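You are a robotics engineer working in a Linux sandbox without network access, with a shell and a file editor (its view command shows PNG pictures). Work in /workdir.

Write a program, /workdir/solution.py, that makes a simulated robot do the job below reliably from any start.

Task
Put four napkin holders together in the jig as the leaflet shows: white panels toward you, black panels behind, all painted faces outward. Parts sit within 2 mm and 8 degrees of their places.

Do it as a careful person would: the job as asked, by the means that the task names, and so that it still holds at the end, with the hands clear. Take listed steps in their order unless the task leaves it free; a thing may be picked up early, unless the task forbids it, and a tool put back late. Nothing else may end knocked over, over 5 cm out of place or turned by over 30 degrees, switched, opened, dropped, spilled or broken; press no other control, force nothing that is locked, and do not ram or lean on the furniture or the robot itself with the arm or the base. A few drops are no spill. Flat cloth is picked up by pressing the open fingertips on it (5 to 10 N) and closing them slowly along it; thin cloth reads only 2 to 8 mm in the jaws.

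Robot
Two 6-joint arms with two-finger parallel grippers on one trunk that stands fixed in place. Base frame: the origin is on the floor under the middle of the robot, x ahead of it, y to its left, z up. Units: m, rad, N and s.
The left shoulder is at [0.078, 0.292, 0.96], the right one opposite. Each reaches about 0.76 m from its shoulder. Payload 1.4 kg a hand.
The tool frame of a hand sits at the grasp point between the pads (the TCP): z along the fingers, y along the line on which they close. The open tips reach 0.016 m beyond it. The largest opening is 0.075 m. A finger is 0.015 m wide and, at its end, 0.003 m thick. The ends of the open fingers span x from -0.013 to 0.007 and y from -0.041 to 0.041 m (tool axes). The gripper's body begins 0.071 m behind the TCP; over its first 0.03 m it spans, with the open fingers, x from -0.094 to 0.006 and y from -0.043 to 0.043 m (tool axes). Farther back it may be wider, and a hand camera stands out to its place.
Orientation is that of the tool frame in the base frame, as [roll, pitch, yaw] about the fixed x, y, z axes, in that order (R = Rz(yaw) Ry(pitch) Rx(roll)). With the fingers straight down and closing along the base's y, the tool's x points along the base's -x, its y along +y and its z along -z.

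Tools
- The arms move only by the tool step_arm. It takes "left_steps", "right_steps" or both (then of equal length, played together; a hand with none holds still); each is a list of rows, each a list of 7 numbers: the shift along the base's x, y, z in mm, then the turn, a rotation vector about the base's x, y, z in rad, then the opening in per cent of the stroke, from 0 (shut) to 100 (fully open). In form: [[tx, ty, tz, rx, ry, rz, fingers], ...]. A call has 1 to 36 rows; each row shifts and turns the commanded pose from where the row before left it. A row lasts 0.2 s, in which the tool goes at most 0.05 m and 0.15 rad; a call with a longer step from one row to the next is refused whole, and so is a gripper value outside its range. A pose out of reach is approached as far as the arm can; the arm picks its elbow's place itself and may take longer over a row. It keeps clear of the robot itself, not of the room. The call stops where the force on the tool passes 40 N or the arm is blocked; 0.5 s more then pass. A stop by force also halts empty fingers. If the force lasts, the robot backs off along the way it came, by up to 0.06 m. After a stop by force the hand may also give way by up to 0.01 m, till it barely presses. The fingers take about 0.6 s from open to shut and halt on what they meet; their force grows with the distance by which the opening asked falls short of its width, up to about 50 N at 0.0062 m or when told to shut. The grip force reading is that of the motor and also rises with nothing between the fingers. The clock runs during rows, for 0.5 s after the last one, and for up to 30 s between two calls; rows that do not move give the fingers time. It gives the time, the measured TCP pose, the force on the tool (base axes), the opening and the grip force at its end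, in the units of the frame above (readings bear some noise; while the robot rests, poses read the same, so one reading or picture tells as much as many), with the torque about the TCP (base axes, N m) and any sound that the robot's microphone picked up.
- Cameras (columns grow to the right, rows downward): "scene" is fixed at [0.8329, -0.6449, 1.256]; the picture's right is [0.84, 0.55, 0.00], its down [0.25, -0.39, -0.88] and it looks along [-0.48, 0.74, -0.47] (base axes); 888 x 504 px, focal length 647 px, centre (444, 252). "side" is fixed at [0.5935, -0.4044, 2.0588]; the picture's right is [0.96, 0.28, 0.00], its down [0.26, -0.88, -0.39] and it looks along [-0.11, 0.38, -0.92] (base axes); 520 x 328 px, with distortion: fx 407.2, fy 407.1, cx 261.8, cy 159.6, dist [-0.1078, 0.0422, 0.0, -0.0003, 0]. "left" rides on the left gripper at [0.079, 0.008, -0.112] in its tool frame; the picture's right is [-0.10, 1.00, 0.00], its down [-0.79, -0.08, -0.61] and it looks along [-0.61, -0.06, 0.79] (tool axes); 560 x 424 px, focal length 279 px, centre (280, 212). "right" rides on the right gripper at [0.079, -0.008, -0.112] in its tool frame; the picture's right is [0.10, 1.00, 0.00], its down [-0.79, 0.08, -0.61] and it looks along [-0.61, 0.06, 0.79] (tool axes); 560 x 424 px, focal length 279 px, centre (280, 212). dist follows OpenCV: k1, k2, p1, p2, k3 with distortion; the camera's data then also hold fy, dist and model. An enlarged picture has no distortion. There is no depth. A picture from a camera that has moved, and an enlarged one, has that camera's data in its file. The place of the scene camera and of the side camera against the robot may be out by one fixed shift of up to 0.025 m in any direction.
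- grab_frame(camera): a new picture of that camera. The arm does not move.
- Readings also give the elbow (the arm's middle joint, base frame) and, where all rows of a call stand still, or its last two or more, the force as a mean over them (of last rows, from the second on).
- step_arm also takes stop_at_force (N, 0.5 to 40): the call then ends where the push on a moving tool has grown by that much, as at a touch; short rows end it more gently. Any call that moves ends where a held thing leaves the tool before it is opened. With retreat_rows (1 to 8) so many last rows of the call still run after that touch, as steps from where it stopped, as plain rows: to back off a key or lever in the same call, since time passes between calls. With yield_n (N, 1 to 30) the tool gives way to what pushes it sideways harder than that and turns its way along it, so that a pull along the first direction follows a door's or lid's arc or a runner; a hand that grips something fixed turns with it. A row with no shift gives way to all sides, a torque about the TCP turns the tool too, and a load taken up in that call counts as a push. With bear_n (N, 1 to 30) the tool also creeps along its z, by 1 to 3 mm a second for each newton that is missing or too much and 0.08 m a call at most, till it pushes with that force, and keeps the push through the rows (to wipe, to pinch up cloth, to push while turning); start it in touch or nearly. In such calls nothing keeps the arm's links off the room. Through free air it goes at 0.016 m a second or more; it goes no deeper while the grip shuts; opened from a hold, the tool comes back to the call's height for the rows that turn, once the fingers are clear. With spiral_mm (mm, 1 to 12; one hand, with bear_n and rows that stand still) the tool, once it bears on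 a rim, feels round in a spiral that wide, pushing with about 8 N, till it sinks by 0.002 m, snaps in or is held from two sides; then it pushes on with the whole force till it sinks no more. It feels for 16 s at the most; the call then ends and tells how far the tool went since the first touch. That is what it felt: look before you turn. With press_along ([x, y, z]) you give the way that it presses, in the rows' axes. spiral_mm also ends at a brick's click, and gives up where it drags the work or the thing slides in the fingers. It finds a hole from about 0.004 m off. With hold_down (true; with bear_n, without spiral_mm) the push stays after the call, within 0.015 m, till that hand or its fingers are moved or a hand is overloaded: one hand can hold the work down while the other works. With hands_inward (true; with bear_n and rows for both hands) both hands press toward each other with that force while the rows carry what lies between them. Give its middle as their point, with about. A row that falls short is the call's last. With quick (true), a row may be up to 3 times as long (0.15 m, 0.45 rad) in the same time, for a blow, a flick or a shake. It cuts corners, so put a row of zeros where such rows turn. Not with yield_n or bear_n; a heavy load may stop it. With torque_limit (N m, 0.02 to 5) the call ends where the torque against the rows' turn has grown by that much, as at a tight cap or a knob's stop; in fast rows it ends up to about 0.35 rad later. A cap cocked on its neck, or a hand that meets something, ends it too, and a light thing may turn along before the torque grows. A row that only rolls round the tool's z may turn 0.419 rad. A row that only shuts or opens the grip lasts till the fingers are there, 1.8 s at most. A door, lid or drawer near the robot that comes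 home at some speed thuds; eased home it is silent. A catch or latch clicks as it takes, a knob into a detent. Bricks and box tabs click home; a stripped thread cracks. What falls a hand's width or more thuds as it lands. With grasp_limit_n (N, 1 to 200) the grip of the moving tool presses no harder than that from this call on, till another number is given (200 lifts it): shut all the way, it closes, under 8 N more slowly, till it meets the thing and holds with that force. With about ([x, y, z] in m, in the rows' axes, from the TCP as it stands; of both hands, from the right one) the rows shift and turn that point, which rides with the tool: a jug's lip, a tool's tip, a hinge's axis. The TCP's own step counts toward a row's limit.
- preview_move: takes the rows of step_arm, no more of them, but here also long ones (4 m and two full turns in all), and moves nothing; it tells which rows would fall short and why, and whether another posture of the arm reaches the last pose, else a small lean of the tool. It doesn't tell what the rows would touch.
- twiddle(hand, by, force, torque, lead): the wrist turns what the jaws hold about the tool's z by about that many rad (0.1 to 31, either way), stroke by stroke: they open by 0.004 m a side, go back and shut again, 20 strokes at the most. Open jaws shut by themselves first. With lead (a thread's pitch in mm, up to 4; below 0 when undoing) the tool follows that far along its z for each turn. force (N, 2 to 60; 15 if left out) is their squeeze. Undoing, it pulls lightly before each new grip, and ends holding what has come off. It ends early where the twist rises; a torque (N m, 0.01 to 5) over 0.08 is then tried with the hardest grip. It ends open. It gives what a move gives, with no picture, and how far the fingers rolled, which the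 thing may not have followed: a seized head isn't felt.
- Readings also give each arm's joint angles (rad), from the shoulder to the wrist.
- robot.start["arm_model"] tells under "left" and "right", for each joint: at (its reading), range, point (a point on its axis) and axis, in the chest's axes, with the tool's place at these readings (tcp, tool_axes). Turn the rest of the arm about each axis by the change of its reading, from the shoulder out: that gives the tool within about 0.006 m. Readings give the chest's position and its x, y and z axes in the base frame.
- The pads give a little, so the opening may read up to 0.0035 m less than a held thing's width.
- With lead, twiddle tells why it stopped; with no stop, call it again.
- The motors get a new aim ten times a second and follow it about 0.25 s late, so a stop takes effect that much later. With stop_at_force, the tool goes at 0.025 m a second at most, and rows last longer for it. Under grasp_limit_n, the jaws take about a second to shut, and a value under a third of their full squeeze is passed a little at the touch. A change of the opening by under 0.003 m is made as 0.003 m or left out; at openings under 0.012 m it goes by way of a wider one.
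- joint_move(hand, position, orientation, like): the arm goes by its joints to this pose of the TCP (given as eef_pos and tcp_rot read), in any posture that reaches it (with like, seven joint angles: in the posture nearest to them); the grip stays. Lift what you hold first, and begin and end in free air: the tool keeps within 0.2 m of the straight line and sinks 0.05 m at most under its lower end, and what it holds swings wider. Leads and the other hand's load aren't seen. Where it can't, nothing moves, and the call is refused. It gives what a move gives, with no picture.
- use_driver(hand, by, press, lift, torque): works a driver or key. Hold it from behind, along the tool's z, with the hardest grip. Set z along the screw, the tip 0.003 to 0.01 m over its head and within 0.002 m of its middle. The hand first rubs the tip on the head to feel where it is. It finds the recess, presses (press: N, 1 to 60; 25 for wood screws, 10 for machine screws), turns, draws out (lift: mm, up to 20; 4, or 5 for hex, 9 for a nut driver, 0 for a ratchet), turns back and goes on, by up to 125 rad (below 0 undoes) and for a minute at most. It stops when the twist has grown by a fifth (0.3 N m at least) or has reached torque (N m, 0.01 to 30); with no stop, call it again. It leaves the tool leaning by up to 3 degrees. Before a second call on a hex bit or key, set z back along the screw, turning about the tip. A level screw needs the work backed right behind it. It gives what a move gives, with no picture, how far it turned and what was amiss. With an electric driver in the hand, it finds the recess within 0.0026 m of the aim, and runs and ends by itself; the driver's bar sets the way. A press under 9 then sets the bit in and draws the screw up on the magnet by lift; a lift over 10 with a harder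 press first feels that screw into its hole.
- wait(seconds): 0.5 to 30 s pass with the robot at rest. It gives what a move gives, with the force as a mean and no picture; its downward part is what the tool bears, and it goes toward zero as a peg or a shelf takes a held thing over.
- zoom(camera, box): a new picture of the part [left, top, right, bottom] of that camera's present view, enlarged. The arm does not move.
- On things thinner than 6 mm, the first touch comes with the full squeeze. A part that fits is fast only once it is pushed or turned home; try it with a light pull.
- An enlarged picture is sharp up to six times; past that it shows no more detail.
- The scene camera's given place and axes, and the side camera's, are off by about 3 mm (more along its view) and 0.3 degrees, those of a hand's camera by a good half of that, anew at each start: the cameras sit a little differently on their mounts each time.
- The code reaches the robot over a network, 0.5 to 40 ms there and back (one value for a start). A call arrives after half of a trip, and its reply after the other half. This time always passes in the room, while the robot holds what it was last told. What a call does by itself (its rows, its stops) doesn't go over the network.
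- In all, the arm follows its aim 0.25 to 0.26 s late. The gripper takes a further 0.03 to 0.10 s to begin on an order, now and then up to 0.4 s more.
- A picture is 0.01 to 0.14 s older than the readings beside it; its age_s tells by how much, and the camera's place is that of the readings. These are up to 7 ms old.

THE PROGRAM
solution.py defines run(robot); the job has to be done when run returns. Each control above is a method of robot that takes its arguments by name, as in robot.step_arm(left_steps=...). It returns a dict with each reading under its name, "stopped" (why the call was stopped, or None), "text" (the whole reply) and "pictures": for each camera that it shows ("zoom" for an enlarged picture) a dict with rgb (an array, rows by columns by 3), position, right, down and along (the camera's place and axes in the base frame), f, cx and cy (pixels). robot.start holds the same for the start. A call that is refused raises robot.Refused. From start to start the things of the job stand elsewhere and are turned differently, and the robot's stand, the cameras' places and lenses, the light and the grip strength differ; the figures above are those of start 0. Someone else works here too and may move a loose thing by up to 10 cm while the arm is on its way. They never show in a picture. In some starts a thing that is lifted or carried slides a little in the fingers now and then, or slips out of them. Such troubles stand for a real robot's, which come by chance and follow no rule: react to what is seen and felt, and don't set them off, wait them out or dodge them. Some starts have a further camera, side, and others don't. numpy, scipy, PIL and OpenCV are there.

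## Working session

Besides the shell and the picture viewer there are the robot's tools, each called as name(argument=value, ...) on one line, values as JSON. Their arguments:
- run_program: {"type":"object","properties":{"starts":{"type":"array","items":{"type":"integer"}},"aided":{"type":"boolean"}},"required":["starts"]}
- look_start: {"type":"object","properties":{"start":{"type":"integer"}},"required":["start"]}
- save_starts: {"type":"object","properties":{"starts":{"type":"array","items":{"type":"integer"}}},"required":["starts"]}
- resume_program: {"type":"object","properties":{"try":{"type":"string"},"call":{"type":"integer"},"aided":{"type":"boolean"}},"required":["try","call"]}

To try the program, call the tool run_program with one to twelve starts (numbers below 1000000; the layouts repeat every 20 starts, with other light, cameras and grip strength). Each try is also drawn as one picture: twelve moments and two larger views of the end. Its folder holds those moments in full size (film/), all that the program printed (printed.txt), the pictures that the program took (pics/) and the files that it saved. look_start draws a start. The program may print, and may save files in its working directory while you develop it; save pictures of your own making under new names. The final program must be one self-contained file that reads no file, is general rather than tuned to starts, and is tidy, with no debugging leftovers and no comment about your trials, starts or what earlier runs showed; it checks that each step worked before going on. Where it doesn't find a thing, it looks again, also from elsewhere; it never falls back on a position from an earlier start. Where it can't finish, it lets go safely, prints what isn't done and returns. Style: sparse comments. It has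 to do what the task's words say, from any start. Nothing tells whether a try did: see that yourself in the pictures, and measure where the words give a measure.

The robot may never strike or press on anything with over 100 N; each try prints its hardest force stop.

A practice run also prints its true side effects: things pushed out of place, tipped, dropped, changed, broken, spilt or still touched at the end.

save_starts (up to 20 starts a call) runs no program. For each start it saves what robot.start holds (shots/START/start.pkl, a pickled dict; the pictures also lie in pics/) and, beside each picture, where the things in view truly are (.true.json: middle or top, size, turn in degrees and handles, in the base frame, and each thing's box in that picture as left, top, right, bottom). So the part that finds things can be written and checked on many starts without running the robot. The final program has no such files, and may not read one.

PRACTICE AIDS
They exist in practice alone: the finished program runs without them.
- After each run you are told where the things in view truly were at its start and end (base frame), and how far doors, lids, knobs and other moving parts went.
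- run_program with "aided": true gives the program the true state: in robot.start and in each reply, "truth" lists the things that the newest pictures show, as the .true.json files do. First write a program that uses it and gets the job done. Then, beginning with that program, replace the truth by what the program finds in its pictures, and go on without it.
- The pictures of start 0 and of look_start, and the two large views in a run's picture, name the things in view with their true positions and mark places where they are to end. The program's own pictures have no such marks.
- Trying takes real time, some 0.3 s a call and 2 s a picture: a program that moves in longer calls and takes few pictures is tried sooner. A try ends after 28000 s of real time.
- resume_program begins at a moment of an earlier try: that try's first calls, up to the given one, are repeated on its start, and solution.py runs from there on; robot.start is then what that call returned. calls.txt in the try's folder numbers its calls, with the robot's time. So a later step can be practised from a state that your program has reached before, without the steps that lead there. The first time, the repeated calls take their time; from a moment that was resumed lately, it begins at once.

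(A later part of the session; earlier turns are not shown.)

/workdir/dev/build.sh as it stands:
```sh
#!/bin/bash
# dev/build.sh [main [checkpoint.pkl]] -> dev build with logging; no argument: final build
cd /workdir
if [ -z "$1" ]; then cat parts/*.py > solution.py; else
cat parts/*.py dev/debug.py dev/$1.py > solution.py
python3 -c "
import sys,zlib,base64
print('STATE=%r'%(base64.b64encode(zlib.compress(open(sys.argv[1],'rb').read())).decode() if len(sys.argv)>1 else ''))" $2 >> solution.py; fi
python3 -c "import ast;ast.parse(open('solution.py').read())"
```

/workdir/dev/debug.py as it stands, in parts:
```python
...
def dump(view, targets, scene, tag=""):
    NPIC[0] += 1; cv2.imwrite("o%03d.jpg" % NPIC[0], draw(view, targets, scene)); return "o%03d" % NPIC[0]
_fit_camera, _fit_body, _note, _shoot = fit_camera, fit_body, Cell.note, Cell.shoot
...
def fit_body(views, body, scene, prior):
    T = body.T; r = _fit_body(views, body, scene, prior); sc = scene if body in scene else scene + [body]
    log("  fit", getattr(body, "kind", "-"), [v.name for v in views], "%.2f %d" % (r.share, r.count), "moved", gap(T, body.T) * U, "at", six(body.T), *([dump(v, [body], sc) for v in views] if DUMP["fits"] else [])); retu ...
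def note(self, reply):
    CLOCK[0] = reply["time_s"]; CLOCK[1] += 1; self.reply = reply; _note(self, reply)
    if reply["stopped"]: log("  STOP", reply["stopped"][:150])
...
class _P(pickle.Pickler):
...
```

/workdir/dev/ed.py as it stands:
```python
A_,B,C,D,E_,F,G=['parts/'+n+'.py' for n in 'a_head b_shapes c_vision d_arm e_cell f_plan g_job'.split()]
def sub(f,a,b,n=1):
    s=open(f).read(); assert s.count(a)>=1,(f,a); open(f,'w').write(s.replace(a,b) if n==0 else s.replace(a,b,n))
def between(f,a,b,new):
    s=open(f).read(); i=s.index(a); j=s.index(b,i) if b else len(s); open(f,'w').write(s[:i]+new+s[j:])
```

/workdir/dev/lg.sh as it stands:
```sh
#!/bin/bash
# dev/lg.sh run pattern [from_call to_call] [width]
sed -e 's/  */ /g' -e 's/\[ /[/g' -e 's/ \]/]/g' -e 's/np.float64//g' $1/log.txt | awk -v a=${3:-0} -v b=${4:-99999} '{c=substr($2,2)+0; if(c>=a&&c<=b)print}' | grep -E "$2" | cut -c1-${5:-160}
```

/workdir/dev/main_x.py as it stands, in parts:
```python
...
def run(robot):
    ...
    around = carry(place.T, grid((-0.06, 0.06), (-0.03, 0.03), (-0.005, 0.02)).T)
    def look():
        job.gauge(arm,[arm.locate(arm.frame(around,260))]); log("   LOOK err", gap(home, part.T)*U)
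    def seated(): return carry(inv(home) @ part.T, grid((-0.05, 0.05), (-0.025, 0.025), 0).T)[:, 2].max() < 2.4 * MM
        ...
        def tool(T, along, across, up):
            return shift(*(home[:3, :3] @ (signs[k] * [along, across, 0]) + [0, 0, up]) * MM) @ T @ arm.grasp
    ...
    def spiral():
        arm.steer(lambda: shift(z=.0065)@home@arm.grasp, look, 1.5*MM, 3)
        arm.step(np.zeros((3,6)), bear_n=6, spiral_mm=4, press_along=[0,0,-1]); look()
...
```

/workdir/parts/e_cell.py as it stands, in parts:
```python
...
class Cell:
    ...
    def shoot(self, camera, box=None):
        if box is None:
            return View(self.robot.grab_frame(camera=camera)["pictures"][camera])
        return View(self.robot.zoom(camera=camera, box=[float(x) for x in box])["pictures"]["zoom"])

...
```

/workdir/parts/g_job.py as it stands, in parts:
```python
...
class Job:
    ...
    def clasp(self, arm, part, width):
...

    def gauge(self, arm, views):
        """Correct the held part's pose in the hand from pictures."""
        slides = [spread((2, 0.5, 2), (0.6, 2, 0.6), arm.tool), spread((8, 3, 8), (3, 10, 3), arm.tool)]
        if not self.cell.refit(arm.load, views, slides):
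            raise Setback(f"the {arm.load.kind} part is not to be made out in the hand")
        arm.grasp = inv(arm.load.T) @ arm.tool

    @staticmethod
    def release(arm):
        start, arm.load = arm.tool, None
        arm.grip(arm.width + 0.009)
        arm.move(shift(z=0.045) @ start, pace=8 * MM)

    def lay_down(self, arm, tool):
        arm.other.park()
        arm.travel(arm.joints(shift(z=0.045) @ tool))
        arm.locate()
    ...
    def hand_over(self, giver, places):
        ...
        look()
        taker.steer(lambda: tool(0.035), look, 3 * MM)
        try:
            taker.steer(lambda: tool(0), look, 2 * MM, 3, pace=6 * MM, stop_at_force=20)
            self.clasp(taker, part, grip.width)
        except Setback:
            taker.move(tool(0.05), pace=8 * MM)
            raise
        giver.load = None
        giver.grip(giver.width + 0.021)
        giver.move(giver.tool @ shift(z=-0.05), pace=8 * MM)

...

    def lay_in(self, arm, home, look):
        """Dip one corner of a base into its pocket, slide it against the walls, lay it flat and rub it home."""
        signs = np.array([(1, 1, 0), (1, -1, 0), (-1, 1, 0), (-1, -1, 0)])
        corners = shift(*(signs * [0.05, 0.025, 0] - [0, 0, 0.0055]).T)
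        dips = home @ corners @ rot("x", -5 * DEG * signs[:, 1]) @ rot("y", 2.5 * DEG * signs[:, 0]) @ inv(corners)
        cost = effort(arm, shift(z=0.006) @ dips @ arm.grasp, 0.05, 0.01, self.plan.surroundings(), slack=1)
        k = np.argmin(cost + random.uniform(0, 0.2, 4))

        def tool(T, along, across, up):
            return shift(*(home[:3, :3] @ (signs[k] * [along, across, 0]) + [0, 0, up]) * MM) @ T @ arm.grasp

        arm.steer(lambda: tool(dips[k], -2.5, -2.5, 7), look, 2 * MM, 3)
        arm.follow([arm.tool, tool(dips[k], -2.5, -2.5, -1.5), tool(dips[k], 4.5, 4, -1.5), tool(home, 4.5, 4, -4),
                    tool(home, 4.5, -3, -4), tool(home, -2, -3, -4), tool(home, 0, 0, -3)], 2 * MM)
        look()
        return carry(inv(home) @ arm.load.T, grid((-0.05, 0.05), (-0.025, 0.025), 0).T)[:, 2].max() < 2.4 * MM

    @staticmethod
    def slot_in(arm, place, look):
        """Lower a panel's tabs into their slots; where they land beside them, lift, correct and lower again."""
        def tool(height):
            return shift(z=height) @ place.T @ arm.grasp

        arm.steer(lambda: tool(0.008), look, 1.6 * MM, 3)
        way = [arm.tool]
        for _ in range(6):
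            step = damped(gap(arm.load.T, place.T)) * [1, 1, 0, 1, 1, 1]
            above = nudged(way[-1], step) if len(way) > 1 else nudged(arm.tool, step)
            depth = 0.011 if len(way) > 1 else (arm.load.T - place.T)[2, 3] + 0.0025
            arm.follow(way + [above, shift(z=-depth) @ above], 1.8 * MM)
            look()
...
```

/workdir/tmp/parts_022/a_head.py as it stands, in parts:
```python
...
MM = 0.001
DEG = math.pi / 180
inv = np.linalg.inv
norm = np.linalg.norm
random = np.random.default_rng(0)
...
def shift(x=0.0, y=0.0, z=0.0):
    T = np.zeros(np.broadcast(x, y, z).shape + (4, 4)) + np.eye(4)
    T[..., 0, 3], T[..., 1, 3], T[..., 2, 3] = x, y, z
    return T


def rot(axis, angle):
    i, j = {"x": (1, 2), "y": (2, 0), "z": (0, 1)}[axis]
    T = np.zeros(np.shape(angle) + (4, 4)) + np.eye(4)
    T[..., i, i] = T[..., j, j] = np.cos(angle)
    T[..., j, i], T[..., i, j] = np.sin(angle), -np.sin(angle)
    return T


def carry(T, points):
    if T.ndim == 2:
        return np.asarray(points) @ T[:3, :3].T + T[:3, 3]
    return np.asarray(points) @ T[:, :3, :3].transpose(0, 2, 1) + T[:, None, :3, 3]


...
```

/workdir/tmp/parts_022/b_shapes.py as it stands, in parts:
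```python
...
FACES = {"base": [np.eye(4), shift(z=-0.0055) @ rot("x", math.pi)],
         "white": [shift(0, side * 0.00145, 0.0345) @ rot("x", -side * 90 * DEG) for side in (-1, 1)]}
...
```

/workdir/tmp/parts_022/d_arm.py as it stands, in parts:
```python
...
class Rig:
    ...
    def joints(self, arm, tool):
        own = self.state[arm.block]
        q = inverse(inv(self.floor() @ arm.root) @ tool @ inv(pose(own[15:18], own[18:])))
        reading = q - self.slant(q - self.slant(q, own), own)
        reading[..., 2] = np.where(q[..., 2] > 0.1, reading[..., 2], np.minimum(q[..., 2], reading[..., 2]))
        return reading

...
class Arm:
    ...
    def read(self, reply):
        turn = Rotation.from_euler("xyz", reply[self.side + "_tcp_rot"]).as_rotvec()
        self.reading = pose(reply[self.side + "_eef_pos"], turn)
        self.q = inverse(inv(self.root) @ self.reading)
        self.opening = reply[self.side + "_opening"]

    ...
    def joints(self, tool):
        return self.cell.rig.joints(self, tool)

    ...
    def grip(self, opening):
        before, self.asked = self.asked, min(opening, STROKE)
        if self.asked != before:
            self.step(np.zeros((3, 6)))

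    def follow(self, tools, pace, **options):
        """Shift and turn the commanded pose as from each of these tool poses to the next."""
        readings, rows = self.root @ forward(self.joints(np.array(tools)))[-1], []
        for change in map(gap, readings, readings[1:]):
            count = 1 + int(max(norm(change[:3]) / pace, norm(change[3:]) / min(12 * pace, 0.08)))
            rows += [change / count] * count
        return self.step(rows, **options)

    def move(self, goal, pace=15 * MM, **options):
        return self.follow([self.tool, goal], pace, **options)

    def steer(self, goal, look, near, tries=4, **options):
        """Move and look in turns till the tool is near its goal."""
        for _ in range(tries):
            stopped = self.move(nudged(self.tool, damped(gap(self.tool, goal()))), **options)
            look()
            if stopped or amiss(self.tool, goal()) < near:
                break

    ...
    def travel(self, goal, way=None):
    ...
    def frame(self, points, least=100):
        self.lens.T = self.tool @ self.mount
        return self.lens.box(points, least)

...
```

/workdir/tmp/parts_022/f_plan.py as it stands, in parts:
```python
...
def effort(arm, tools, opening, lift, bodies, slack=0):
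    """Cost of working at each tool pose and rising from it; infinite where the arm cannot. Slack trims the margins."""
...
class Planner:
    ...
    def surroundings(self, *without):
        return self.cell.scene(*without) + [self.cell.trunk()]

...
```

resume_program(try="023_start112", call=51)

```text
start 112: the program ran to its end; ended at 265 s after 138 calls; force stops 0; side effects: nh base0 is still touched; picture: runs/025_start112/film.png
truly, at the start (base frame, m): white panel middle [0.257, 0.158, 0.783], turned -45.0 degrees; white panel middle [0.291, 0.192, 0.783], turned -45.0 degrees; white panel middle [0.325, 0.226, 0.783], turned -45.0 degrees; white panel middle [0.358, 0.26, 0.783], turned -45.0 degrees; white base middle [0.281, 0.016, 0.743], turned -67.0 degrees; white base middle [0.238, 0.344, 0.758], turned -47.0 degrees; black panel middle [0.582, -0.168, 0.783], turned -45.0 degrees; black panel middle [0.616, -0.134, 0.783], turned -45.0 degrees; black panel middle [0.649, -0.1, 0.783], turned -45.0 degrees; black panel middle [0.683, -0.066, 0.783], turned -45.0 degrees; white base middle [0.756, -0.299, 0.752], turned -47.0 degrees; white base middle [0.455, -0.18, 0.743], turned 121.0 degrees
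truly, at the end (base frame, m): white panel middle [0.257, 0.158, 0.783], turned -45.0 degrees; white panel middle [0.291, 0.192, 0.783], turned -45.0 degrees; white panel middle [0.325, 0.226, 0.783], turned -45.0 degrees; white panel middle [0.358, 0.26, 0.783], turned -45.0 degrees; white base middle [0.39, 0.057, 0.763], turned -45.0 degrees; white base middle [0.238, 0.344, 0.758], turned -47.0 degrees; black panel middle [0.582, -0.168, 0.783], turned -45.0 degrees; black panel middle [0.616, -0.134, 0.783], turned -45.0 degrees; black panel middle [0.649, -0.1, 0.783], turned -45.0 degrees; black panel middle [0.683, -0.066, 0.783], turned -45.0 degrees; white base middle [0.756, -0.299, 0.752], turned -47.0 degrees; white base middle [0.455, -0.18, 0.743], turned 121.0 degrees; leaflet middle [0.703, 0.261, 0.873], turned -57.0 degrees
hover False 10s 10 calls [ 0.84  2.42  4.05  1.76 -1.   -0.15] F [-0.5, 0.4, 17.0]
hover True 9s 8 calls [-0.62 -0.3   0.59 -0.11 -0.18 -0.22] F [0.6, -1.6, 9.3]
hover False 11s 10 calls [ 0.96 -1.64  3.94 -0.63 -0.54 -0.1 ] F [-2.8, 1.4, 18.2]
hover False 11s 10 calls [ 0.76  2.46  3.97  1.19 -0.69  0.29] F [-1.3, -0.2, 13.8]
hover False 10s 10 calls [ 0.78 -2.94  4.05 -0.35 -0.34 -0.01] F [-0.9, 0.7, 17.0]
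hover True 10s 10 calls [-0.42  0.15  0.83 -0.1   0.06 -0.09] F [0.7, 0.1, 5.0]
hover False 9s 8 calls [ 1.45 -2.8   4.07 -0.25 -0.21 -0.26] F [-0.6, 1.5, 17.8]
hover False 10s 10 calls [ 1.05 -1.74  4.02 -0.41 -0.41  0.11] F [-2.0, 2.0, 18.1]
hover True 10s 10 calls [ 0.23  0.24  1.68  0.42 -0.2   0.18] F [1.4, -1.7, 6.4]
hover False 10s 10 calls [ 0.29 -2.16  3.56 -1.07 -0.04  0.19] F [3.0, 1.3, 16.2]
```

```bash
cd /workdir; dev/lg.sh runs/025_start112 "LOOK|CORNER|cmd" 56 108 150 | cut -d' ' -f3-
```

```text
c56 l 2 cmd [2.7 0.9 -1.9 7.3 -3.4 -0.2] got [2.5 1. -3.4 7.4 -3.4 0.2] F [-2. 1. -0.] open 48.8 
c57 LOOK err [1.55 3.15 11.42 7.15 -3.23 0.13]
c58 l 2 cmd [1. -1.3 -4.3 -0.2 -0.2 -0.4] got [1.6 -0.8 -2.7 -0.2 -0.4 0.] F [1. -0. 1.] open 48.8 
c59 LOOK err [3.63 2.06 8.88 6.94 -3.8 0.1]
c59 CORNER 2.6 [1 1 0] 1
c60 l 1 cmd [-1. -0.3 -1.6 0.1 0.3 -0.3] got [-0.9 0.1 -2.4 0. 0. -0.4] F [0. -0. 0.] open 48.8 
c61 LOOK err [2.72 2.17 6.95 7. -3.69 -0.28]
c61 CORNER 0.8 [1 1 0] 1
c62 l 9 cmd [-2.2 -0.1 -2.1 0. 3.7 0.5] got [-1.2 -0.6 -0.5 0. 3.6 0.3] F [-5. -0. 5.] open 48.8 
c63 LOOK err [0.69 2.08 6.46 6.94 -0.64 -0.13]
c64 l 15 cmd [-0.8 -0.9 -10. -7. 0.7 0.4] got [-0.3 1.9 -3.8 -5.5 0.9 0.2] F [-1. -0. 17.] open 48.8 
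c65 LOOK err [0.84 2.42 4.05 1.76 -1. -0.15]
c66 l 4 cmd [0. 0. 16.1 0. -0. -0.] got [-1.3 -1.4 6.4 -0.7 0.1 -0.1] F [-0. -0. -1.] open 48.8 
c67 LOOK err [-1.36 0.22 8.27 1. -0.66 -0.28]
c68 l 1 cmd [0.9 -0.1 5.8 -1. 0.6 0.2] got [1.1 -0.5 7.2 -1.4 0.5 0.5] F [1. 1. -0.] open 48.8 
c69 LOOK err [-0.52 -0.8 15.53 -0.27 -0.04 0.09]
c70 l 2 cmd [2.1 -0.1 -3.4 -6.8 -3.5 0.3] got [2.4 0.4 -1.4 -6.8 -3.6 0.2] F [3. -0. -2.] open 48.8 
c71 LOOK err [2.39 -1.69 14.48 -7.01 -3.64 0.23]
c72 l 3 cmd [0.2 -0.1 -7.3 0. 0.1 -0.] got [1.1 -0.4 -6.4 -0.2 0. -0.1] F [-3. -0. 1.] open 48.8 
c73 LOOK err [3.69 -1.71 8.61 -7.14 -3.55 0.26]
c73 CORNER 2.5 [1 -1 0] 1
c74 l 9 cmd [-3.2 -0.4 -3.8 0.1 3.6 -0.5] got [-2.8 -0.7 -4.1 0.2 3.3 -0.6] F [-3. 1. 0.] open 48.8 
c75 LOOK err [-0.43 -0.9 4.15 -7. -0.2 0.08]
c76 l 14 cmd [0.6 -0.2 -6.5 7.1 0.1 -0.3] got [-0.4 -0.5 -4.2 6.7 0.4 -0.2] F [2. -1. 9.] open 48.8 
c77 LOOK err [-0.62 -0.3 0.59 -0.11 -0.18 -0.22]
c78 l 4 cmd [-0. -0. 16.1 0. -0. -0.] got [-0.5 0.1 10.5 0.1 0. 0.1] F [0. -0. -3.] open 48.8 
c79 LOOK err [-1.33 -0.58 9.52 -0.22 -0.24 -0.09]
c80 l 1 cmd [0.9 0.3 4.5 0.1 0.1 0.] got [0.8 -0.8 3.7 -0. -0. -0.1] F [0. -0. -0.] open 48.8 
c81 LOOK err [-0.67 -0.79 13.5 -0.26 -0.22 -0.1]
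c82 l 2 cmd [2.3 -0.1 -1.4 -6.8 -3.2 0.4] got [2.2 0.9 1. -6.4 -3.1 0.5] F [2. 0. -2.] open 48.8 
c83 LOOK err [2.07 -2.51 14.97 -6.6 -3.09 0.15]
c84 l 4 cmd [0.4 0.8 -7.9 -0.4 -0.4 0.1] got [0.4 0.4 -6.5 -0.1 -0.2 0.] F [0. -1. 1.] open 48.8 
c85 LOOK err [2.83 -1.89 8.93 -6.64 -3.41 0.21]
c85 CORNER 3.1 [1 -1 0] 1
c86 l 1 cmd [-0.3 0.2 -1.8 -0.4 -0.1 0.] got [0.6 0.6 -1.6 -0.6 -0. 0.1] F [-1. -1. 1.] open 48.8 
c87 LOOK err [3.15 -1.59 7.16 -7.13 -3.42 0.31]
c87 CORNER 1.1 [1 -1 0] 1
c88 l 9 cmd [-2.7 -0.6 -2.4 0.1 3.4 -0.5] got [-1.7 -1.3 -0.8 -0.3 2.8 -0.4] F [-4. 1. 4.] open 48.8 
c89 LOOK err [0.69 -1.29 6.55 -7.29 -1.03 0.28]
c90 l 14 cmd [-0.4 0.2 -8.8 7.4 1. -0.6] got [-0.6 -1.1 -4.1 6.9 1.2 -0.4] F [-3. -1. 18.] open 48.8 
c91 LOOK err [0.96 -1.64 3.94 -0.63 -0.54 -0.1]
c92 l 4 cmd [0. 0. 16.1 0. -0. -0.] got [0.5 0.4 6.8 0.2 0.1 0.] F [-1. 0. -0.] open 48.8 
c93 LOOK err [0.15 -1.15 8.2 -0.49 -0.08 -0.08]
c94 l 1 cmd [-0.1 0.7 5.9 0.4 0. 0.] got [-0.5 0.8 6. 0.4 0.1 0.] F [1. 1. -2.] open 48.8 
c95 LOOK err [-0.7 0.17 14.44 0.02 0.04 -0.01]
c96 l 2 cmd [2.6 0.4 -1. 7. -3.6 -0.3] got [2.1 -0.1 -1.2 7. -3.5 -0.4] F [2. 0. -0.] open 48.8 
c97 LOOK err [1.78 0.88 13.38 6.95 -3.34 -0.45]
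c98 l 3 cmd [0.8 0.9 -6.3 0. -0.2 0.2] got [0.5 1.5 -4.4 0.2 -0.4 0.2] F [-1. -1. 1.] open 48.8 
c99 LOOK err [2.58 1.35 9.28 7.18 -3.7 -0.4]
c99 CORNER 3.0 [1 1 0] 1
c100 l 1 cmd [0. 0.4 -2.1 -0.2 0.2 0.2] got [0.1 -0.2 -2.2 -0.1 0.1 0.4] F [2. 1. -0.] open 48.8 
c101 LOOK err [2.73 1.27 7.13 7.13 -3.63 -0.15]
c101 CORNER 0.9 [1 1 0] 1
c102 l 9 cmd [-2.2 0.9 -2.3 -0.1 3.6 0.4] got [-1.4 0.9 -1.1 -0.3 3.6 0.2] F [-2. -1. 4.] open 48.8 
c103 LOOK err [0.62 2.18 5.95 6.66 -1.15 -0.09]
c104 l 15 cmd [-0.6 -1.1 -9.4 -6.7 1.2 0.4] got [-0.2 1.7 -3.1 -5.8 1.1 0.4] F [-1. -1. 14.] open 48.8 
c105 LOOK err [0.76 2.46 3.97 1.19 -0.69 0.29]
c106 l 4 cmd [0. 0. 16.2 0. -0. -0.] got [-1.5 -0.3 8.1 -0.1 0.2 -0.1] F [-1. 0. -1.] open 48.8 
c107 LOOK err [-1.65 2.19 10.65 1.09 -0.14 0.34]
c108 l 1 cmd [1.2 -1.5 3.1 -1.1 0.1 -0.2] got [2.3 -2.6 2.7 -1.3 -0.2 -0.4] F [-1. -0. -1.] open 48.8 
```

```bash
cd /workdir; python3 - <<'EOF'
exec(open('dev/ed.py').read())
f='dev/main_x.py'
between(f,'        H=1.2','    def spiral():','''        H=1.2
        arm.follow([arm.tool, tool(dips[k], 4, -3, H), tool(edges[k], 3.5, -3, H), tool(edges[k], 0, -2, H), tool(edges[k], 0, 4, H), tool(home, 0, 3.5, H), tool(home, 0, 0, 0), tool(home, 0, 0, -3)], 2 * MM)
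        look()
''')
EOF
dev/build.sh main_x runs/023_start112/k0051.pkl
```

```text
(no output)
```

resume_program(try="023_start112", call=51)

```text
start 112: the program ran to its end; ended at 252 s after 114 calls; force stops 0; side effects: nh base0 is still touched; picture: runs/026_start112/film.png
truly, at the start (base frame, m): white panel middle [0.257, 0.158, 0.783], turned -45.0 degrees; white panel middle [0.291, 0.192, 0.783], turned -45.0 degrees; white panel middle [0.325, 0.226, 0.783], turned -45.0 degrees; white panel middle [0.358, 0.26, 0.783], turned -45.0 degrees; white base middle [0.281, 0.016, 0.743], turned -67.0 degrees; white base middle [0.238, 0.344, 0.758], turned -47.0 degrees; black panel middle [0.582, -0.168, 0.783], turned -45.0 degrees; black panel middle [0.616, -0.134, 0.783], turned -45.0 degrees; black panel middle [0.649, -0.1, 0.783], turned -45.0 degrees; black panel middle [0.683, -0.066, 0.783], turned -45.0 degrees; white base middle [0.756, -0.299, 0.752], turned -47.0 degrees; white base middle [0.455, -0.18, 0.743], turned 121.0 degrees
truly, at the end (base frame, m): white panel middle [0.257, 0.158, 0.783], turned -45.0 degrees; white panel middle [0.291, 0.192, 0.783], turned -45.0 degrees; white panel middle [0.325, 0.226, 0.783], turned -45.0 degrees; white panel middle [0.358, 0.26, 0.783], turned -45.0 degrees; white base middle [0.392, 0.06, 0.764], turned -45.0 degrees; white base middle [0.238, 0.344, 0.758], turned -47.0 degrees; black panel middle [0.582, -0.168, 0.783], turned -45.0 degrees; black panel middle [0.616, -0.134, 0.783], turned -45.0 degrees; black panel middle [0.649, -0.1, 0.783], turned -45.0 degrees; black panel middle [0.683, -0.066, 0.783], turned -45.0 degrees; white base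 middle [0.756, -0.299, 0.752], turned -47.0 degrees; white base middle [0.455, -0.18, 0.743], turned 121.0 degrees; leaflet middle [0.703, 0.261, 0.873], turned -57.0 degrees
hover True 9s 8 calls [ 0.5  -0.33  0.42  0.48  0.08  0.03] F [-3.0, 2.5, 5.6]
hover True 8s 6 calls [ 0.2   0.24  0.35 -0.43 -0.15  0.05] F [0.9, -0.1, 7.2]
hover True 9s 8 calls [ 0.37  0.12  0.28 -0.07 -0.07  0.12] F [-0.9, 0.0, 6.0]
hover True 8s 6 calls [-0.11  0.54  0.29  0.05  0.04  0.13] F [-3.1, 1.8, 8.0]
hover True 9s 8 calls [ 0.62  0.45  0.44 -0.69 -0.06  0.1 ] F [1.4, -1.1, 5.1]
hover True 9s 8 calls [ 0.54 -0.44  0.5   0.35  0.06  0.  ] F [-1.9, 1.9, 7.1]
hover True 8s 6 calls [ 0.64 -0.53  0.42  0.52 -0.24  0.  ] F [1.2, -0.2, 4.6]
hover True 9s 8 calls [ 0.6  -0.52  0.41  0.6  -0.11 -0.05] F [1.6, -0.1, 7.1]
hover True 9s 8 calls [ 0.52  0.32  0.35  0.03 -0.   -0.02] F [-1.3, 1.4, 3.8]
hover True 8s 6 calls [ 0.12  0.53  0.55 -0.15 -0.39  0.19] F [0.0, -0.7, 8.2]
```

```bash
cd /workdir; cat > tmp/e2.py <<'EOF'
exec(open('dev/ed.py').read())
between(G,'    def lay_in(self','    @staticmethod\n    def slot_in','''    def lay_in(self, arm, home, look):
        """Dip one corner of a base into its pocket, then lay it flat against the end wall and the side wall in turn."""
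        signs = np.array([(1, 1, 0), (1, -1, 0), (-1, 1, 0), (-1, -1, 0)])
        corners = signs * [0.05, 0.025, 0] - [0, 0, 0.0055]
        pivots = shift(*corners.T)
        edges = home @ pivots @ rot("x", -7 * DEG * signs[:, 1]) @ inv(pivots)
        dips = edges @ pivots @ rot("y", 3.5 * DEG * signs[:, 0]) @ inv(pivots)
        cost = effort(arm, shift(z=0.006) @ dips @ arm.grasp, 0.05, 0.01, self.plan.surroundings(), slack=1)
        k = np.argmin(cost + random.uniform(0, 0.2, 4))
        dip, edge = dips[k], edges[k]

        def tool(T, along, across, up=1.2):
            return shift(*(home[:3, :3] @ (signs[k] * [along, across, 0]) + [0, 0, up]) * MM) @ T @ arm.grasp

        def heights():
            return (carry(arm.load.T, corners) - carry(home, corners))[:, 2]

        arm.steer(lambda: tool(dip, -3, -3, 7), look, 3 * MM, 2)
        for _ in range(3):
            arm.move(tool(dip, -3, -3), pace=2.5 * MM)
            look()
            if heights()[k] < 2.5 * MM:
                break
        # It hovers meanwhile: pressed down, it would not slide, and pressed sideways, it would not sink.
        arm.follow([arm.tool, tool(dip, 4, -3), tool(edge, 3.5, -3), tool(edge, 0, -2), tool(edge, 0, 4),
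                    tool(home, 0, 3.5), tool(home, 0, 0, 0), tool(home, 0, 0, -3)], 2 * MM)
        look()
        return heights().max() < 2.4 * MM

''')
between(G,'''        def look():
            self.gauge(giver, [taker.shoot''','''        giver.load = None''','''        # The taker sees the part edge on as it closes in, so it has a look at the face beforehand.
        face = part.T @ FACES[part.kind][0]
        towards = (tool(0.05) @ taker.mount - face)[:3, 3]
        towards /= norm(towards)
        normal = face[:3, 2] * np.sign(face[:3, 2] @ (towards + [0, 0, 1]))
        facing = towards + 0.8 * normal + [0, 0, 0.4]
        taker.face([face[:3, 3] + 0.006 * normal], span=(0.17, 0.24), facing=facing / norm(facing))
        self.gauge(giver, [taker.shoot(taker.frame(carry(part.T, part.corners), 190))])
        taker.travel(taker.joints(tool(0.05)))
        taker.steer(lambda: tool(0.035), None, 3 * MM)
        try:
            taker.steer(lambda: tool(0), None, 2 * MM, 3, pace=6 * MM, stop_at_force=20)
            self.clasp(taker, part, grip.width)
        except Setback:
            taker.move(tool(0.05), pace=8 * MM)
            raise
''')
sub(D,'''            look()
            if stopped or amiss''','''            if look:
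                look()
            if stopped or amiss''')
EOF
python3 tmp/e2.py; cat dev/lib.py; ls runs/023_start109/pics | sed -n '10,14p'; sed -n '1,6p' runs/023_start109/calls.txt | cut -c1-200
```

```text
import glob, json, pickle, sys, time, os
for f in sorted(glob.glob('/workdir/parts/*.py')): exec(open(f).read())
from PIL import Image
np.set_printoptions(precision=2, suppress=True, linewidth=170)
U = np.repeat([1000, 1 / DEG], 3)
def six(T): return gap(np.eye(4), T) * U
def picture(path):
    p = json.load(open(path[:-4] + '.json')); p['rgb'] = np.array(Image.open(path).convert('RGB')); return p
class Fake:
    def __init__(s, start): s.start = pickle.load(open(f'/workdir/shots/{start}/start.pkl', 'rb'))
class Loader(pickle.Unpickler):
    def persistent_load(self, k): return None if k == "robot" else globals()[k]
def _noview(d):
    v = View.__new__(View); v.__dict__.update(d); v.covers = []; v.rgb = np.zeros((v.size[1], v.size[0], 3), np.float32); return v
def checkpoint(path): return Loader(open(path, 'rb')).load()[0]
def replay(cell, arm, path, locate=True):
    v = View(picture(path)); q = inverse(inv(arm.root) @ v.stated @ inv(inv(arm.reading0) @ arm.lens.stated)); cell.rig.moved(arm, q - arm.q); arm.q = q
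    cell.shoot = lambda *a: v; cell.sync()
    return arm.locate() if locate else arm.place_view(v)
def prepare(cell, start):
    s = Fake(start % 20).start
    for arm in cell.arms: arm.reading0 = pose(s[arm.side + '_eef_pos'], Rotation.from_euler('xyz', s[arm.side + '_tcp_rot']).as_rotvec())
001_scene.png
006_right.json
006_right.png
007_zoom.json
007_zoom.png
1 0.9 s grab_frame
2 5.6 s step_arm
3 13.4 s step_arm
4 16.3 s step_arm
5 16.3 s grab_frame
6 17.5 s zoom
```

```bash
cd /workdir; python3 - <<'EOF'
exec(open('dev/ed.py').read())
sub('dev/debug.py','''    T = body.T; r = _fit_body(views, body, scene, prior); sc = scene if body in scene else scene + [body]
''','''    T = body.T; r = _fit_body(views, body, scene, prior); sc = scene if body in scene else scene + [body]
    if hasattr(body, "kind"):
        with open("f%04d.pkl" % (NPIC[0] + 1), "wb") as f: _P(f).dump((views, [v.covers for v in views], body, T, scene, prior, r.share, r.count))
''')
EOF
(time python3 dev/mock.py 9) 2>&1 | tail -5; dev/build.sh main_t
```

```text
9 ok 31s sim 1054 pL iL|d pR iR|pL iL|pR lR pL iL|pL hL hR iL|pL hL hR iL|pL iL|pL iL|pR hR hL hR iL|pL hL hR iL|pL iL|pL iL|

real	0m31.316s
user	0m46.005s
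sys	0m0.558s
```

run_program(starts=[102,103,104,105,106,108])

```text
start 102: the program ran to its end; ended at 1770 s after 969 calls; force stops 4, the hardest at 40 N; side effects: none; picture: runs/027_start102/film.png
truly, at the start (base frame, m): white panel middle [0.257, 0.158, 0.783], turned -45.0 degrees; white panel middle [0.291, 0.192, 0.783], turned -45.0 degrees; white panel middle [0.325, 0.226, 0.783], turned -45.0 degrees; white panel middle [0.358, 0.26, 0.783], turned -45.0 degrees; white base middle [0.437, 0.162, 0.759], turned -116.0 degrees; white base middle [0.354, 0.347, 0.743], turned -23.0 degrees; black panel middle [0.582, -0.168, 0.783], turned -45.0 degrees; black panel middle [0.616, -0.134, 0.783], turned -45.0 degrees; black panel middle [0.649, -0.1, 0.783], turned -45.0 degrees; black panel middle [0.683, -0.066, 0.783], turned -45.0 degrees; white base middle [0.559, -0.26, 0.743], turned -125.0 degrees; white base middle [0.719, -0.305, 0.756], turned -87.0 degrees; leaflet middle [0.688, 0.185, 0.873], turned -52.0 degrees
truly, at the end (base frame, m): white panel middle [0.469, -0.047, 0.789], turned -45.0 degrees; white panel middle [0.379, 0.045, 0.789], turned -45.0 degrees; white panel middle [0.535, 0.019, 0.789], turned -45.0 degrees; white panel middle [0.443, 0.11, 0.789], turned -45.0 degrees; white base middle [0.393, 0.059, 0.755], turned 135.0 degrees; white base middle [0.457, 0.124, 0.755], turned -45.0 degrees; black panel middle [0.497, -0.019, 0.789], turned 135.0 degrees; black panel middle [0.407, 0.074, 0.789], turned 135.0 degrees; black panel middle [0.563, 0.048, 0.789], turned 135.0 degrees; black panel middle [0.472, 0.139, 0.789], turned 135.0 degrees; white base middle [0.483,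 -0.033, 0.755], turned 135.0 degrees; white base middle [0.549, 0.033, 0.755], turned 135.0 degrees
DONE
cpu 180 setbacks: ['c110 a base part is no longer where it was', 'c184 a base part is no longer where it was', 'c226 a base part is no longer where it was', 'c259 a base part is no longer where it was', 'c618 the right arm was stopped on its way: stopped in row 4 (righ', 'c925 no free way for the left arm']

start 103: the program ran to its end; ended at 1578 s after 815 calls; force stops 0; side effects: none; picture: runs/027_start103/film.png
truly, at the start (base frame, m): white panel middle [0.257, 0.158, 0.783], turned -45.0 degrees; white panel middle [0.291, 0.192, 0.783], turned -45.0 degrees; white panel middle [0.325, 0.226, 0.783], turned -45.0 degrees; white panel middle [0.358, 0.26, 0.783], turned -45.0 degrees; white base middle [0.307, 0.026, 0.753], turned 76.0 degrees; white base middle [0.284, 0.385, 0.751], turned 110.0 degrees; black panel middle [0.582, -0.168, 0.783], turned -45.0 degrees; black panel middle [0.616, -0.134, 0.783], turned -45.0 degrees; black panel middle [0.649, -0.1, 0.783], turned -45.0 degrees; black panel middle [0.683, -0.066, 0.783], turned -45.0 degrees; white base middle [0.472, -0.026, 0.759], turned 69.0 degrees; white base middle [0.495, -0.204, 0.743], turned 119.0 degrees; leaflet middle [0.663, 0.278, 0.873], turned -29.0 degrees
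truly, at the end (base frame, m): white panel middle [0.469, -0.045, 0.789], turned -45.0 degrees; white panel middle [0.379, 0.045, 0.789], turned -45.0 degrees; white panel middle [0.534, 0.018, 0.789], turned -45.0 degrees; white panel middle [0.444, 0.11, 0.789], turned -45.0 degrees; white base middle [0.393, 0.058, 0.755], turned 135.0 degrees; white base middle [0.458, 0.124, 0.755], turned -45.0 degrees; black panel middle [0.407, 0.073, 0.789], turned 135.0 degrees; black panel middle [0.498, -0.017, 0.789], turned 135.0 degrees; black panel middle [0.563, 0.047, 0.789], turned 135.0 degrees; black panel middle [0.472, 0.138, 0.789], turned 135.0 degrees; white base middle [0.483, -0.031, 0.755], turned -45.0 degrees; white base middle [0.548, 0.033, 0.755], turned 135.0 degrees
DONE
cpu 126 setbacks: ['c73 a base part is not to be found']

start 104: the program ran to its end; ended at 563 s after 318 calls; force stops 0; side effects: none; picture: runs/027_start104/film.png
truly, at the start (base frame, m): white panel middle [0.257, 0.158, 0.783], turned -45.0 degrees; white panel middle [0.291, 0.192, 0.783], turned -45.0 degrees; white panel middle [0.324, 0.226, 0.783], turned -45.0 degrees; white panel middle [0.358, 0.26, 0.783], turned -45.0 degrees; white base middle [0.375, 0.072, 0.759], turned -50.0 degrees; white base middle [0.315, 0.405, 0.743], turned -137.0 degrees; black panel middle [0.582, -0.168, 0.783], turned -45.0 degrees; black panel middle [0.616, -0.134, 0.783], turned -45.0 degrees; black panel middle [0.65, -0.1, 0.783], turned -45.0 degrees; black panel middle [0.683, -0.066, 0.783], turned -45.0 degrees; white base middle [0.505, -0.034, 0.758], turned 169.0 degrees; white base middle [0.549, -0.263, 0.743], turned 103.0 degrees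; leaflet middle [0.704, 0.226, 0.873], turned -55.0 degrees
truly, at the end (base frame, m): white panel middle [0.257, 0.158, 0.783], turned -45.0 degrees; white panel middle [0.291, 0.192, 0.783], turned -45.0 degrees; white panel middle [0.324, 0.226, 0.783], turned -45.0 degrees; white panel middle [0.358, 0.26, 0.783], turned -45.0 degrees; white base middle [0.393, 0.059, 0.755], turned -45.0 degrees; white base middle [0.458, 0.124, 0.755], turned 135.0 degrees; black panel middle [0.582, -0.168, 0.783], turned -45.0 degrees; black panel middle [0.616, -0.134, 0.783], turned -45.0 degrees; black panel middle [0.472, 0.138, 0.789], turned 135.0 degrees; black panel middle [0.683, -0.066, 0.783], turned -45.0 degrees; white base middle [0.483, -0.032, 0.755], turned 135.0 degrees; white base middle [0.548, 0.033, 0.755], turned 135.0 degrees
GAVE UP a black part lies out of reach
cpu 80 setbacks: ['c94 a base part is no longer where it was', 'c315 a black part lies out of reach', 'c315 a black part lies out of reach', 'c315 a black part lies out of reach', 'c315 a black part lies out of reach', 'c315 a black part lies out of reach', 'c315 a black part lies out of reach', 'c315 a black part lies out of reach', 'c315 a black part lies out of reach', 'c315 a black part lies out of reach', 'c315 a black part lies out of reach', 'c315 a black part lies out of reach', 'c315 a black part lies out of reach', 'c315 a black part lies out of reach', 'c315 a black part lies out of reach', 'c315 a black part lies out of reach', 'c315 a black part lies out of reach', 'c315 a black part lies out of reach']

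start 105: the program ran to its end; ended at 505 s after 435 calls; force stops 0; side effects: none; picture: runs/027_start105/film.png
truly, at the start (base frame, m): white panel middle [0.221, 0.193, 0.783], turned -45.0 degrees; white panel middle [0.255, 0.227, 0.783], turned -45.0 degrees; white panel middle [0.289, 0.261, 0.783], turned -45.0 degrees; white panel middle [0.323, 0.295, 0.783], turned -45.0 degrees; white base middle [0.314, 0.396, 0.743], turned 119.0 degrees; white base middle [0.202, 0.379, 0.758], turned -46.0 degrees; black panel middle [0.546, -0.132, 0.783], turned -45.0 degrees; black panel middle [0.58, -0.098, 0.783], turned -45.0 degrees; black panel middle [0.614, -0.064, 0.783], turned -45.0 degrees; black panel middle [0.648, -0.031, 0.783], turned -45.0 degrees; white base middle [0.483, 0.052, 0.759], turned 167.0 degrees; white base middle [0.501, -0.219, 0.743], turned 51.0 degrees; leaflet middle [0.694, 0.184, 0.873], turned -55.0 degrees
truly, at the end (base frame, m): white panel middle [0.221, 0.193, 0.783], turned -45.0 degrees; white panel middle [0.255, 0.227, 0.783], turned -45.0 degrees; white panel middle [0.289, 0.261, 0.783], turned -45.0 degrees; white panel middle [0.323, 0.295, 0.783], turned -45.0 degrees; white base middle [0.447, 0.003, 0.755], turned 135.0 degrees; white base middle [0.202, 0.379, 0.758], turned -46.0 degrees; black panel middle [0.546, -0.132, 0.783], turned -45.0 degrees; black panel middle [0.58, -0.098, 0.783], turned -45.0 degrees; black panel middle [0.614, -0.064, 0.783], turned -45.0 degrees; black panel middle [0.648, -0.031, 0.783], turned -45.0 degrees; white base middle [0.423, 0.159, 0.755], turned 135.0 degrees; white base middle [0.357, 0.094, 0.755], turned 135.0 degrees
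GAVE UP a base part is no longer where it was
cpu 65 setbacks: ['c151 a base part is no longer where it was', 'c180 the left hand did not get the base part', 'c185 a base part is no longer where it was', 'c210 the left hand did not get the base part', 'c231 the left hand did not get the base part', 'c251 the left hand did not get the base part', 'c271 the left hand did not get the base part', 'c291 the left hand did not get the base part', 'c311 the left hand did not get the base part', 'c332 the left hand did not get the base part', 'c337 a base part is no longer where it was', 'c359 the left hand did not get the base part', 'c380 the left hand did not get the base part', 'c385 a base part is no longer where it was', 'c408 the left hand did not get the base part', 'c429 the left hand did not get the base part', 'c434 a base part is no longer where it was']

start 106: the program ran to its end; ended at 679 s after 316 calls; force stops 0; side effects: none; picture: runs/027_start106/film.png
truly, at the start (base frame, m): white panel middle [0.257, 0.158, 0.783], turned -45.0 degrees; white panel middle [0.291, 0.192, 0.783], turned -45.0 degrees; white panel middle [0.325, 0.226, 0.783], turned -45.0 degrees; white panel middle [0.358, 0.26, 0.783], turned -45.0 degrees; white base middle [0.277, 0.419, 0.743], turned 151.0 degrees; white base middle [0.238, 0.344, 0.758], turned -47.0 degrees; black panel middle [0.582, -0.168, 0.783], turned -45.0 degrees; black panel middle [0.616, -0.134, 0.783], turned -45.0 degrees; black panel middle [0.649, -0.1, 0.783], turned -45.0 degrees; black panel middle [0.683, -0.066, 0.783], turned -45.0 degrees; white base middle [0.667, -0.25, 0.756], turned 142.0 degrees; white base middle [0.487, -0.169, 0.743], turned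 -145.0 degrees; leaflet middle [0.567, 0.269, 0.873], turned -51.0 degrees
truly, at the end (base frame, m): white panel middle [0.257, 0.158, 0.783], turned -45.0 degrees; white panel middle [0.291, 0.192, 0.783], turned -45.0 degrees; white panel middle [0.325, 0.226, 0.783], turned -45.0 degrees; white panel middle [0.358, 0.26, 0.783], turned -45.0 degrees; white base middle [0.393, 0.059, 0.755], turned 135.0 degrees; white base middle [0.457, 0.123, 0.755], turned -45.0 degrees; black panel middle [0.582, -0.168, 0.783], turned -45.0 degrees; black panel middle [0.616, -0.134, 0.783], turned -45.0 degrees; black panel middle [0.472, 0.138, 0.789], turned 135.0 degrees; black panel middle [0.683, -0.066, 0.783], turned -45.0 degrees; white base middle [0.548, 0.033, 0.755], turned 135.0 degrees; white base middle [0.483, -0.032, 0.755], turned 135.0 degrees; leaflet middle [0.567, 0.269, 0.873], turned -51.0 degrees
GAVE UP a black part lies out of reach
cpu 78 setbacks: ['c311 a black part lies out of reach', 'c312 a black part lies out of reach', 'c312 a black part lies out of reach', 'c312 a black part lies out of reach', 'c312 a black part lies out of reach', 'c312 a black part lies out of reach', 'c312 a black part lies out of reach', 'c312 a black part lies out of reach', 'c312 a black part lies out of reach', 'c312 a black part lies out of reach', 'c312 a black part lies out of reach', 'c312 a black part lies out of reach', 'c312 a black part lies out of reach', 'c312 a black part lies out of reach', 'c312 a black part lies out of reach', 'c312 a black part lies out of reach', 'c312 a black part lies out of reach']

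start 108: the program ran to its end; ended at 1557 s after 818 calls; force stops 0; side effects: none; picture: runs/027_start108/film.png
truly, at the start (base frame, m): white panel middle [0.221, 0.193, 0.783], turned -45.0 degrees; white panel middle [0.255, 0.227, 0.783], turned -45.0 degrees; white panel middle [0.289, 0.261, 0.783], turned -45.0 degrees; white panel middle [0.323, 0.295, 0.783], turned -45.0 degrees; white base middle [0.307, 0.067, 0.757], turned -162.0 degrees; white base middle [0.302, 0.396, 0.743], turned -46.0 degrees; black panel middle [0.546, -0.132, 0.783], turned -45.0 degrees; black panel middle [0.58, -0.098, 0.783], turned -45.0 degrees; black panel middle [0.614, -0.064, 0.783], turned -45.0 degrees; black panel middle [0.648, -0.031, 0.783], turned -45.0 degrees; white base middle [0.443, 0.033, 0.759], turned 170.0 degrees; white base middle [0.731, -0.105, 0.757], turned -145.0 degrees; leaflet middle [0.591, 0.261, 0.873], turned -50.0 degrees
truly, at the end (base frame, m): white panel middle [0.434, -0.011, 0.789], turned -45.0 degrees; white panel middle [0.343, 0.079, 0.789], turned -45.0 degrees; white panel middle [0.498, 0.054, 0.789], turned -45.0 degrees; white panel middle [0.409, 0.146, 0.789], turned -45.0 degrees; white base middle [0.422, 0.16, 0.755], turned 135.0 degrees; white base middle [0.448, 0.003, 0.755], turned -45.0 degrees; black panel middle [0.462, 0.018, 0.789], turned 135.0 degrees; black panel middle [0.372, 0.108, 0.789], turned 135.0 degrees; black panel middle [0.527, 0.083, 0.789], turned 135.0 degrees; black panel middle [0.437, 0.174, 0.789], turned 135.0 degrees; white base middle [0.357, 0.093, 0.755], turned 135.0 degrees; white base middle [0.512, 0.068, 0.755], turned 135.0 degrees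; leaflet middle [0.591, 0.261, 0.873], turned -50.0 degrees
DONE
cpu 117 setbacks: ['c242 a base part is no longer where it was']
```

```bash
cd /workdir; for s in 104 106; do dev/lg.sh runs/027_start$s "CHOOSE black|fit -|fit black" 0 9999 190 | grep -v "fit black .'[lr][0-9]*z', " | tail -22; ls runs/027_start$s/k* | tail -2; done
```

```text
 40.6 c16 fit - ['s1', 'r8', 'l16'] 0.57 95 moved [-0.51 -2.85 -0.33 -0.15 0.12 0.15] at [22.92 199.3 -0.19 -0.24 0.14 -9.66] o037 o038 o039
 308.4 c186 CHOOSE black [230. 24. 11.5 0. 0. 0.] [(87.3), (44.0), (20.0), (35.4)] ('left', array([-38., 0., 57., 0., 120., 0.]), array([41.56]))
 314.1 c190 fit black ['l190z'] 0.79 77 moved [-0.04 0.19 -0.03 -0.27 0.02 0.09] at [229.96 24.19 11.47 -0.27 0.02 0.09] o176
 350.9 c214 fit black ['r214z'] 0.71 151 moved [-0.57 2.5 -0.52 -1.07 -1.62 -0.07] at [20.67 -54.78 183.23 28.97 -29.08 -50.47] o185
 398.4 c231 fit black ['l231z'] 0.82 139 moved [2.05 -3.62 -0.97 1.98 -0.18 -0.38] at [2.88 10.16 153.19 15.1 -55.42 -86.89] o188
 516.3 c315 CHOOSE black [230. 72. 11.5 0. 0. 0.] [(87.2), (44.0), (35.3)] None
 516.3 c315 CHOOSE black [230. 72. 11.5 0. 0. 0.] [(88.2), (45.1), (35.5)] None
 516.3 c315 CHOOSE black [230. 72. 11.5 0. 0. 0.] [(88.5), (44.6), (36.0)] None
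 516.3 c315 CHOOSE black [230. 72. 11.5 0. 0. 0.] [(87.5), (46.2), (35.5)] None
 516.3 c315 CHOOSE black [230. 72. 11.5 0. 0. 0.] [(87.7), (44.8), (35.8)] None
 516.3 c315 CHOOSE black [230. 72. 11.5 0. 0. 0.] [(87.3), (46.5), (36.2)] None
 516.3 c315 CHOOSE black [230. 72. 11.5 0. 0. 0.] [(88.8), (46.9), (35.6)] None
 516.3 c315 CHOOSE black [230. 72. 11.5 0. 0. 0.] [(89.6), (44.2), (36.0)] None
 516.3 c315 CHOOSE black [230. 72. 11.5 0. 0. 0.] [(91.4), (44.9), (36.1)] None
 516.3 c315 CHOOSE black [230. 72. 11.5 0. 0. 0.] [(90.4), (46.7), (35.8)] None
 516.3 c315 CHOOSE black [230. 72. 11.5 0. 0. 0.] [(87.4), (45.8), (35.3)] None
 516.3 c315 CHOOSE black [230. 72. 11.5 0. 0. 0.] [(87.9), (46.6), (36.2)] None
 516.3 c315 CHOOSE black [230. 72. 11.5 0. 0. 0.] [(93.8), (51.5), (35.9)] None
 516.3 c315 CHOOSE black [230. 72. 11.5 0. 0. 0.] [(90.7), (45.5), (35.6)] None
 516.3 c315 CHOOSE black [230. 72. 11.5 0. 0. 0.] [(90.0), (50.4), (35.4)] None
 516.3 c315 CHOOSE black [230. 72. 11.5 0. 0. 0.] [(87.8), (47.2), (36.0)] None
 516.3 c315 CHOOSE black [230. 72. 11.5 0. 0. 0.] [(88.6), (46.8), (35.3)] None
runs/027_start104/k0237.pkl
runs/027_start104/k0315.pkl
 37.7 c14 fit - ['s1', 'r7', 'l14'] 0.67 175 moved [0.22 -1.45 0. -0.17 -0.11 0.43] at [-99. 131.4 1.34 0.1 -0.21 -6.02] o032 o033 o034
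 475.1 c237 CHOOSE black [230. 24. 11.5 0. 0. 0.] [(87.1), (43.8), (20.0), (35.6)] ('left', array([-38., 0., 57., 0., 120., 0.]), array([41.57]))
 481.5 c242 fit black ['l242z'] 0.85 82 moved [0. 0.08 0. 0.06 0.01 0.22] at [230. 24.08 11.5 0.06 0.01 0.22] o227
 515.3 c261 fit black ['r261z'] 0.70 167 moved [-0.96 -2.96 1.83 0.06 -0.6 -0.66] at [139.22 -102.32 214.03 46.73 -47.03 -54.12] o233
 566.9 c279 fit black ['l279z'] 0.69 108 moved [3.8 -3.4 -2.95 1.28 -1.18 -1.49] at [-14.64 -28.01 139.79 6.8 -48.13 -83.5] o236
 626.8 c311 CHOOSE black [230. 72. 11.5 0. 0. 0.] [(86.9), (43.7), (35.2)] None
 630.8 c312 CHOOSE black [230. 72. 11.5 0. 0. 0.] [(87.2), (44.1), (35.9)] None
 630.8 c312 CHOOSE black [230. 72. 11.5 0. 0. 0.] [(87.5), (44.7), (35.5)] None
 630.8 c312 CHOOSE black [230. 72. 11.5 0. 0. 0.] [(88.0), (44.0), (36.0)] None
 630.8 c312 CHOOSE black [230. 72. 11.5 0. 0. 0.] [(87.5), (45.9), (35.8)] None
 630.8 c312 CHOOSE black [230. 72. 11.5 0. 0. 0.] [(87.4), (45.2), (36.0)] None
 630.8 c312 CHOOSE black [230. 72. 11.5 0. 0. 0.] [(88.8), (46.5), (36.2)] None
 630.8 c312 CHOOSE black [230. 72. 11.5 0. 0. 0.] [(87.5), (46.0), (36.1)] None
 630.8 c312 CHOOSE black [230. 72. 11.5 0. 0. 0.] [(88.7), (44.5), (35.3)] None
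 630.8 c312 CHOOSE black [230. 72. 11.5 0. 0. 0.] [(87.6), (44.3), (35.6)] None
 630.8 c312 CHOOSE black [230. 72. 11.5 0. 0. 0.] [(89.7), (45.3), (35.7)] None
 630.8 c312 CHOOSE black [230. 72. 11.5 0. 0. 0.] [(88.4), (47.6), (35.2)] None
 630.8 c312 CHOOSE black [230. 72. 11.5 0. 0. 0.] [(91.0), (46.2), (35.4)] None
 630.8 c312 CHOOSE black [230. 72. 11.5 0. 0. 0.] [(92.8), (52.3), (35.3)] None
 630.8 c312 CHOOSE black [230. 72. 11.5 0. 0. 0.] [(87.9), (47.4), (35.4)] None
 630.8 c312 CHOOSE black [230. 72. 11.5 0. 0. 0.] [(87.4), (44.9), (35.3)] None
 630.8 c312 CHOOSE black [230. 72. 11.5 0. 0. 0.] [(94.7), (45.8), (36.2)] None
runs/027_start106/k0311.pkl
runs/027_start106/k0312.pkl
```

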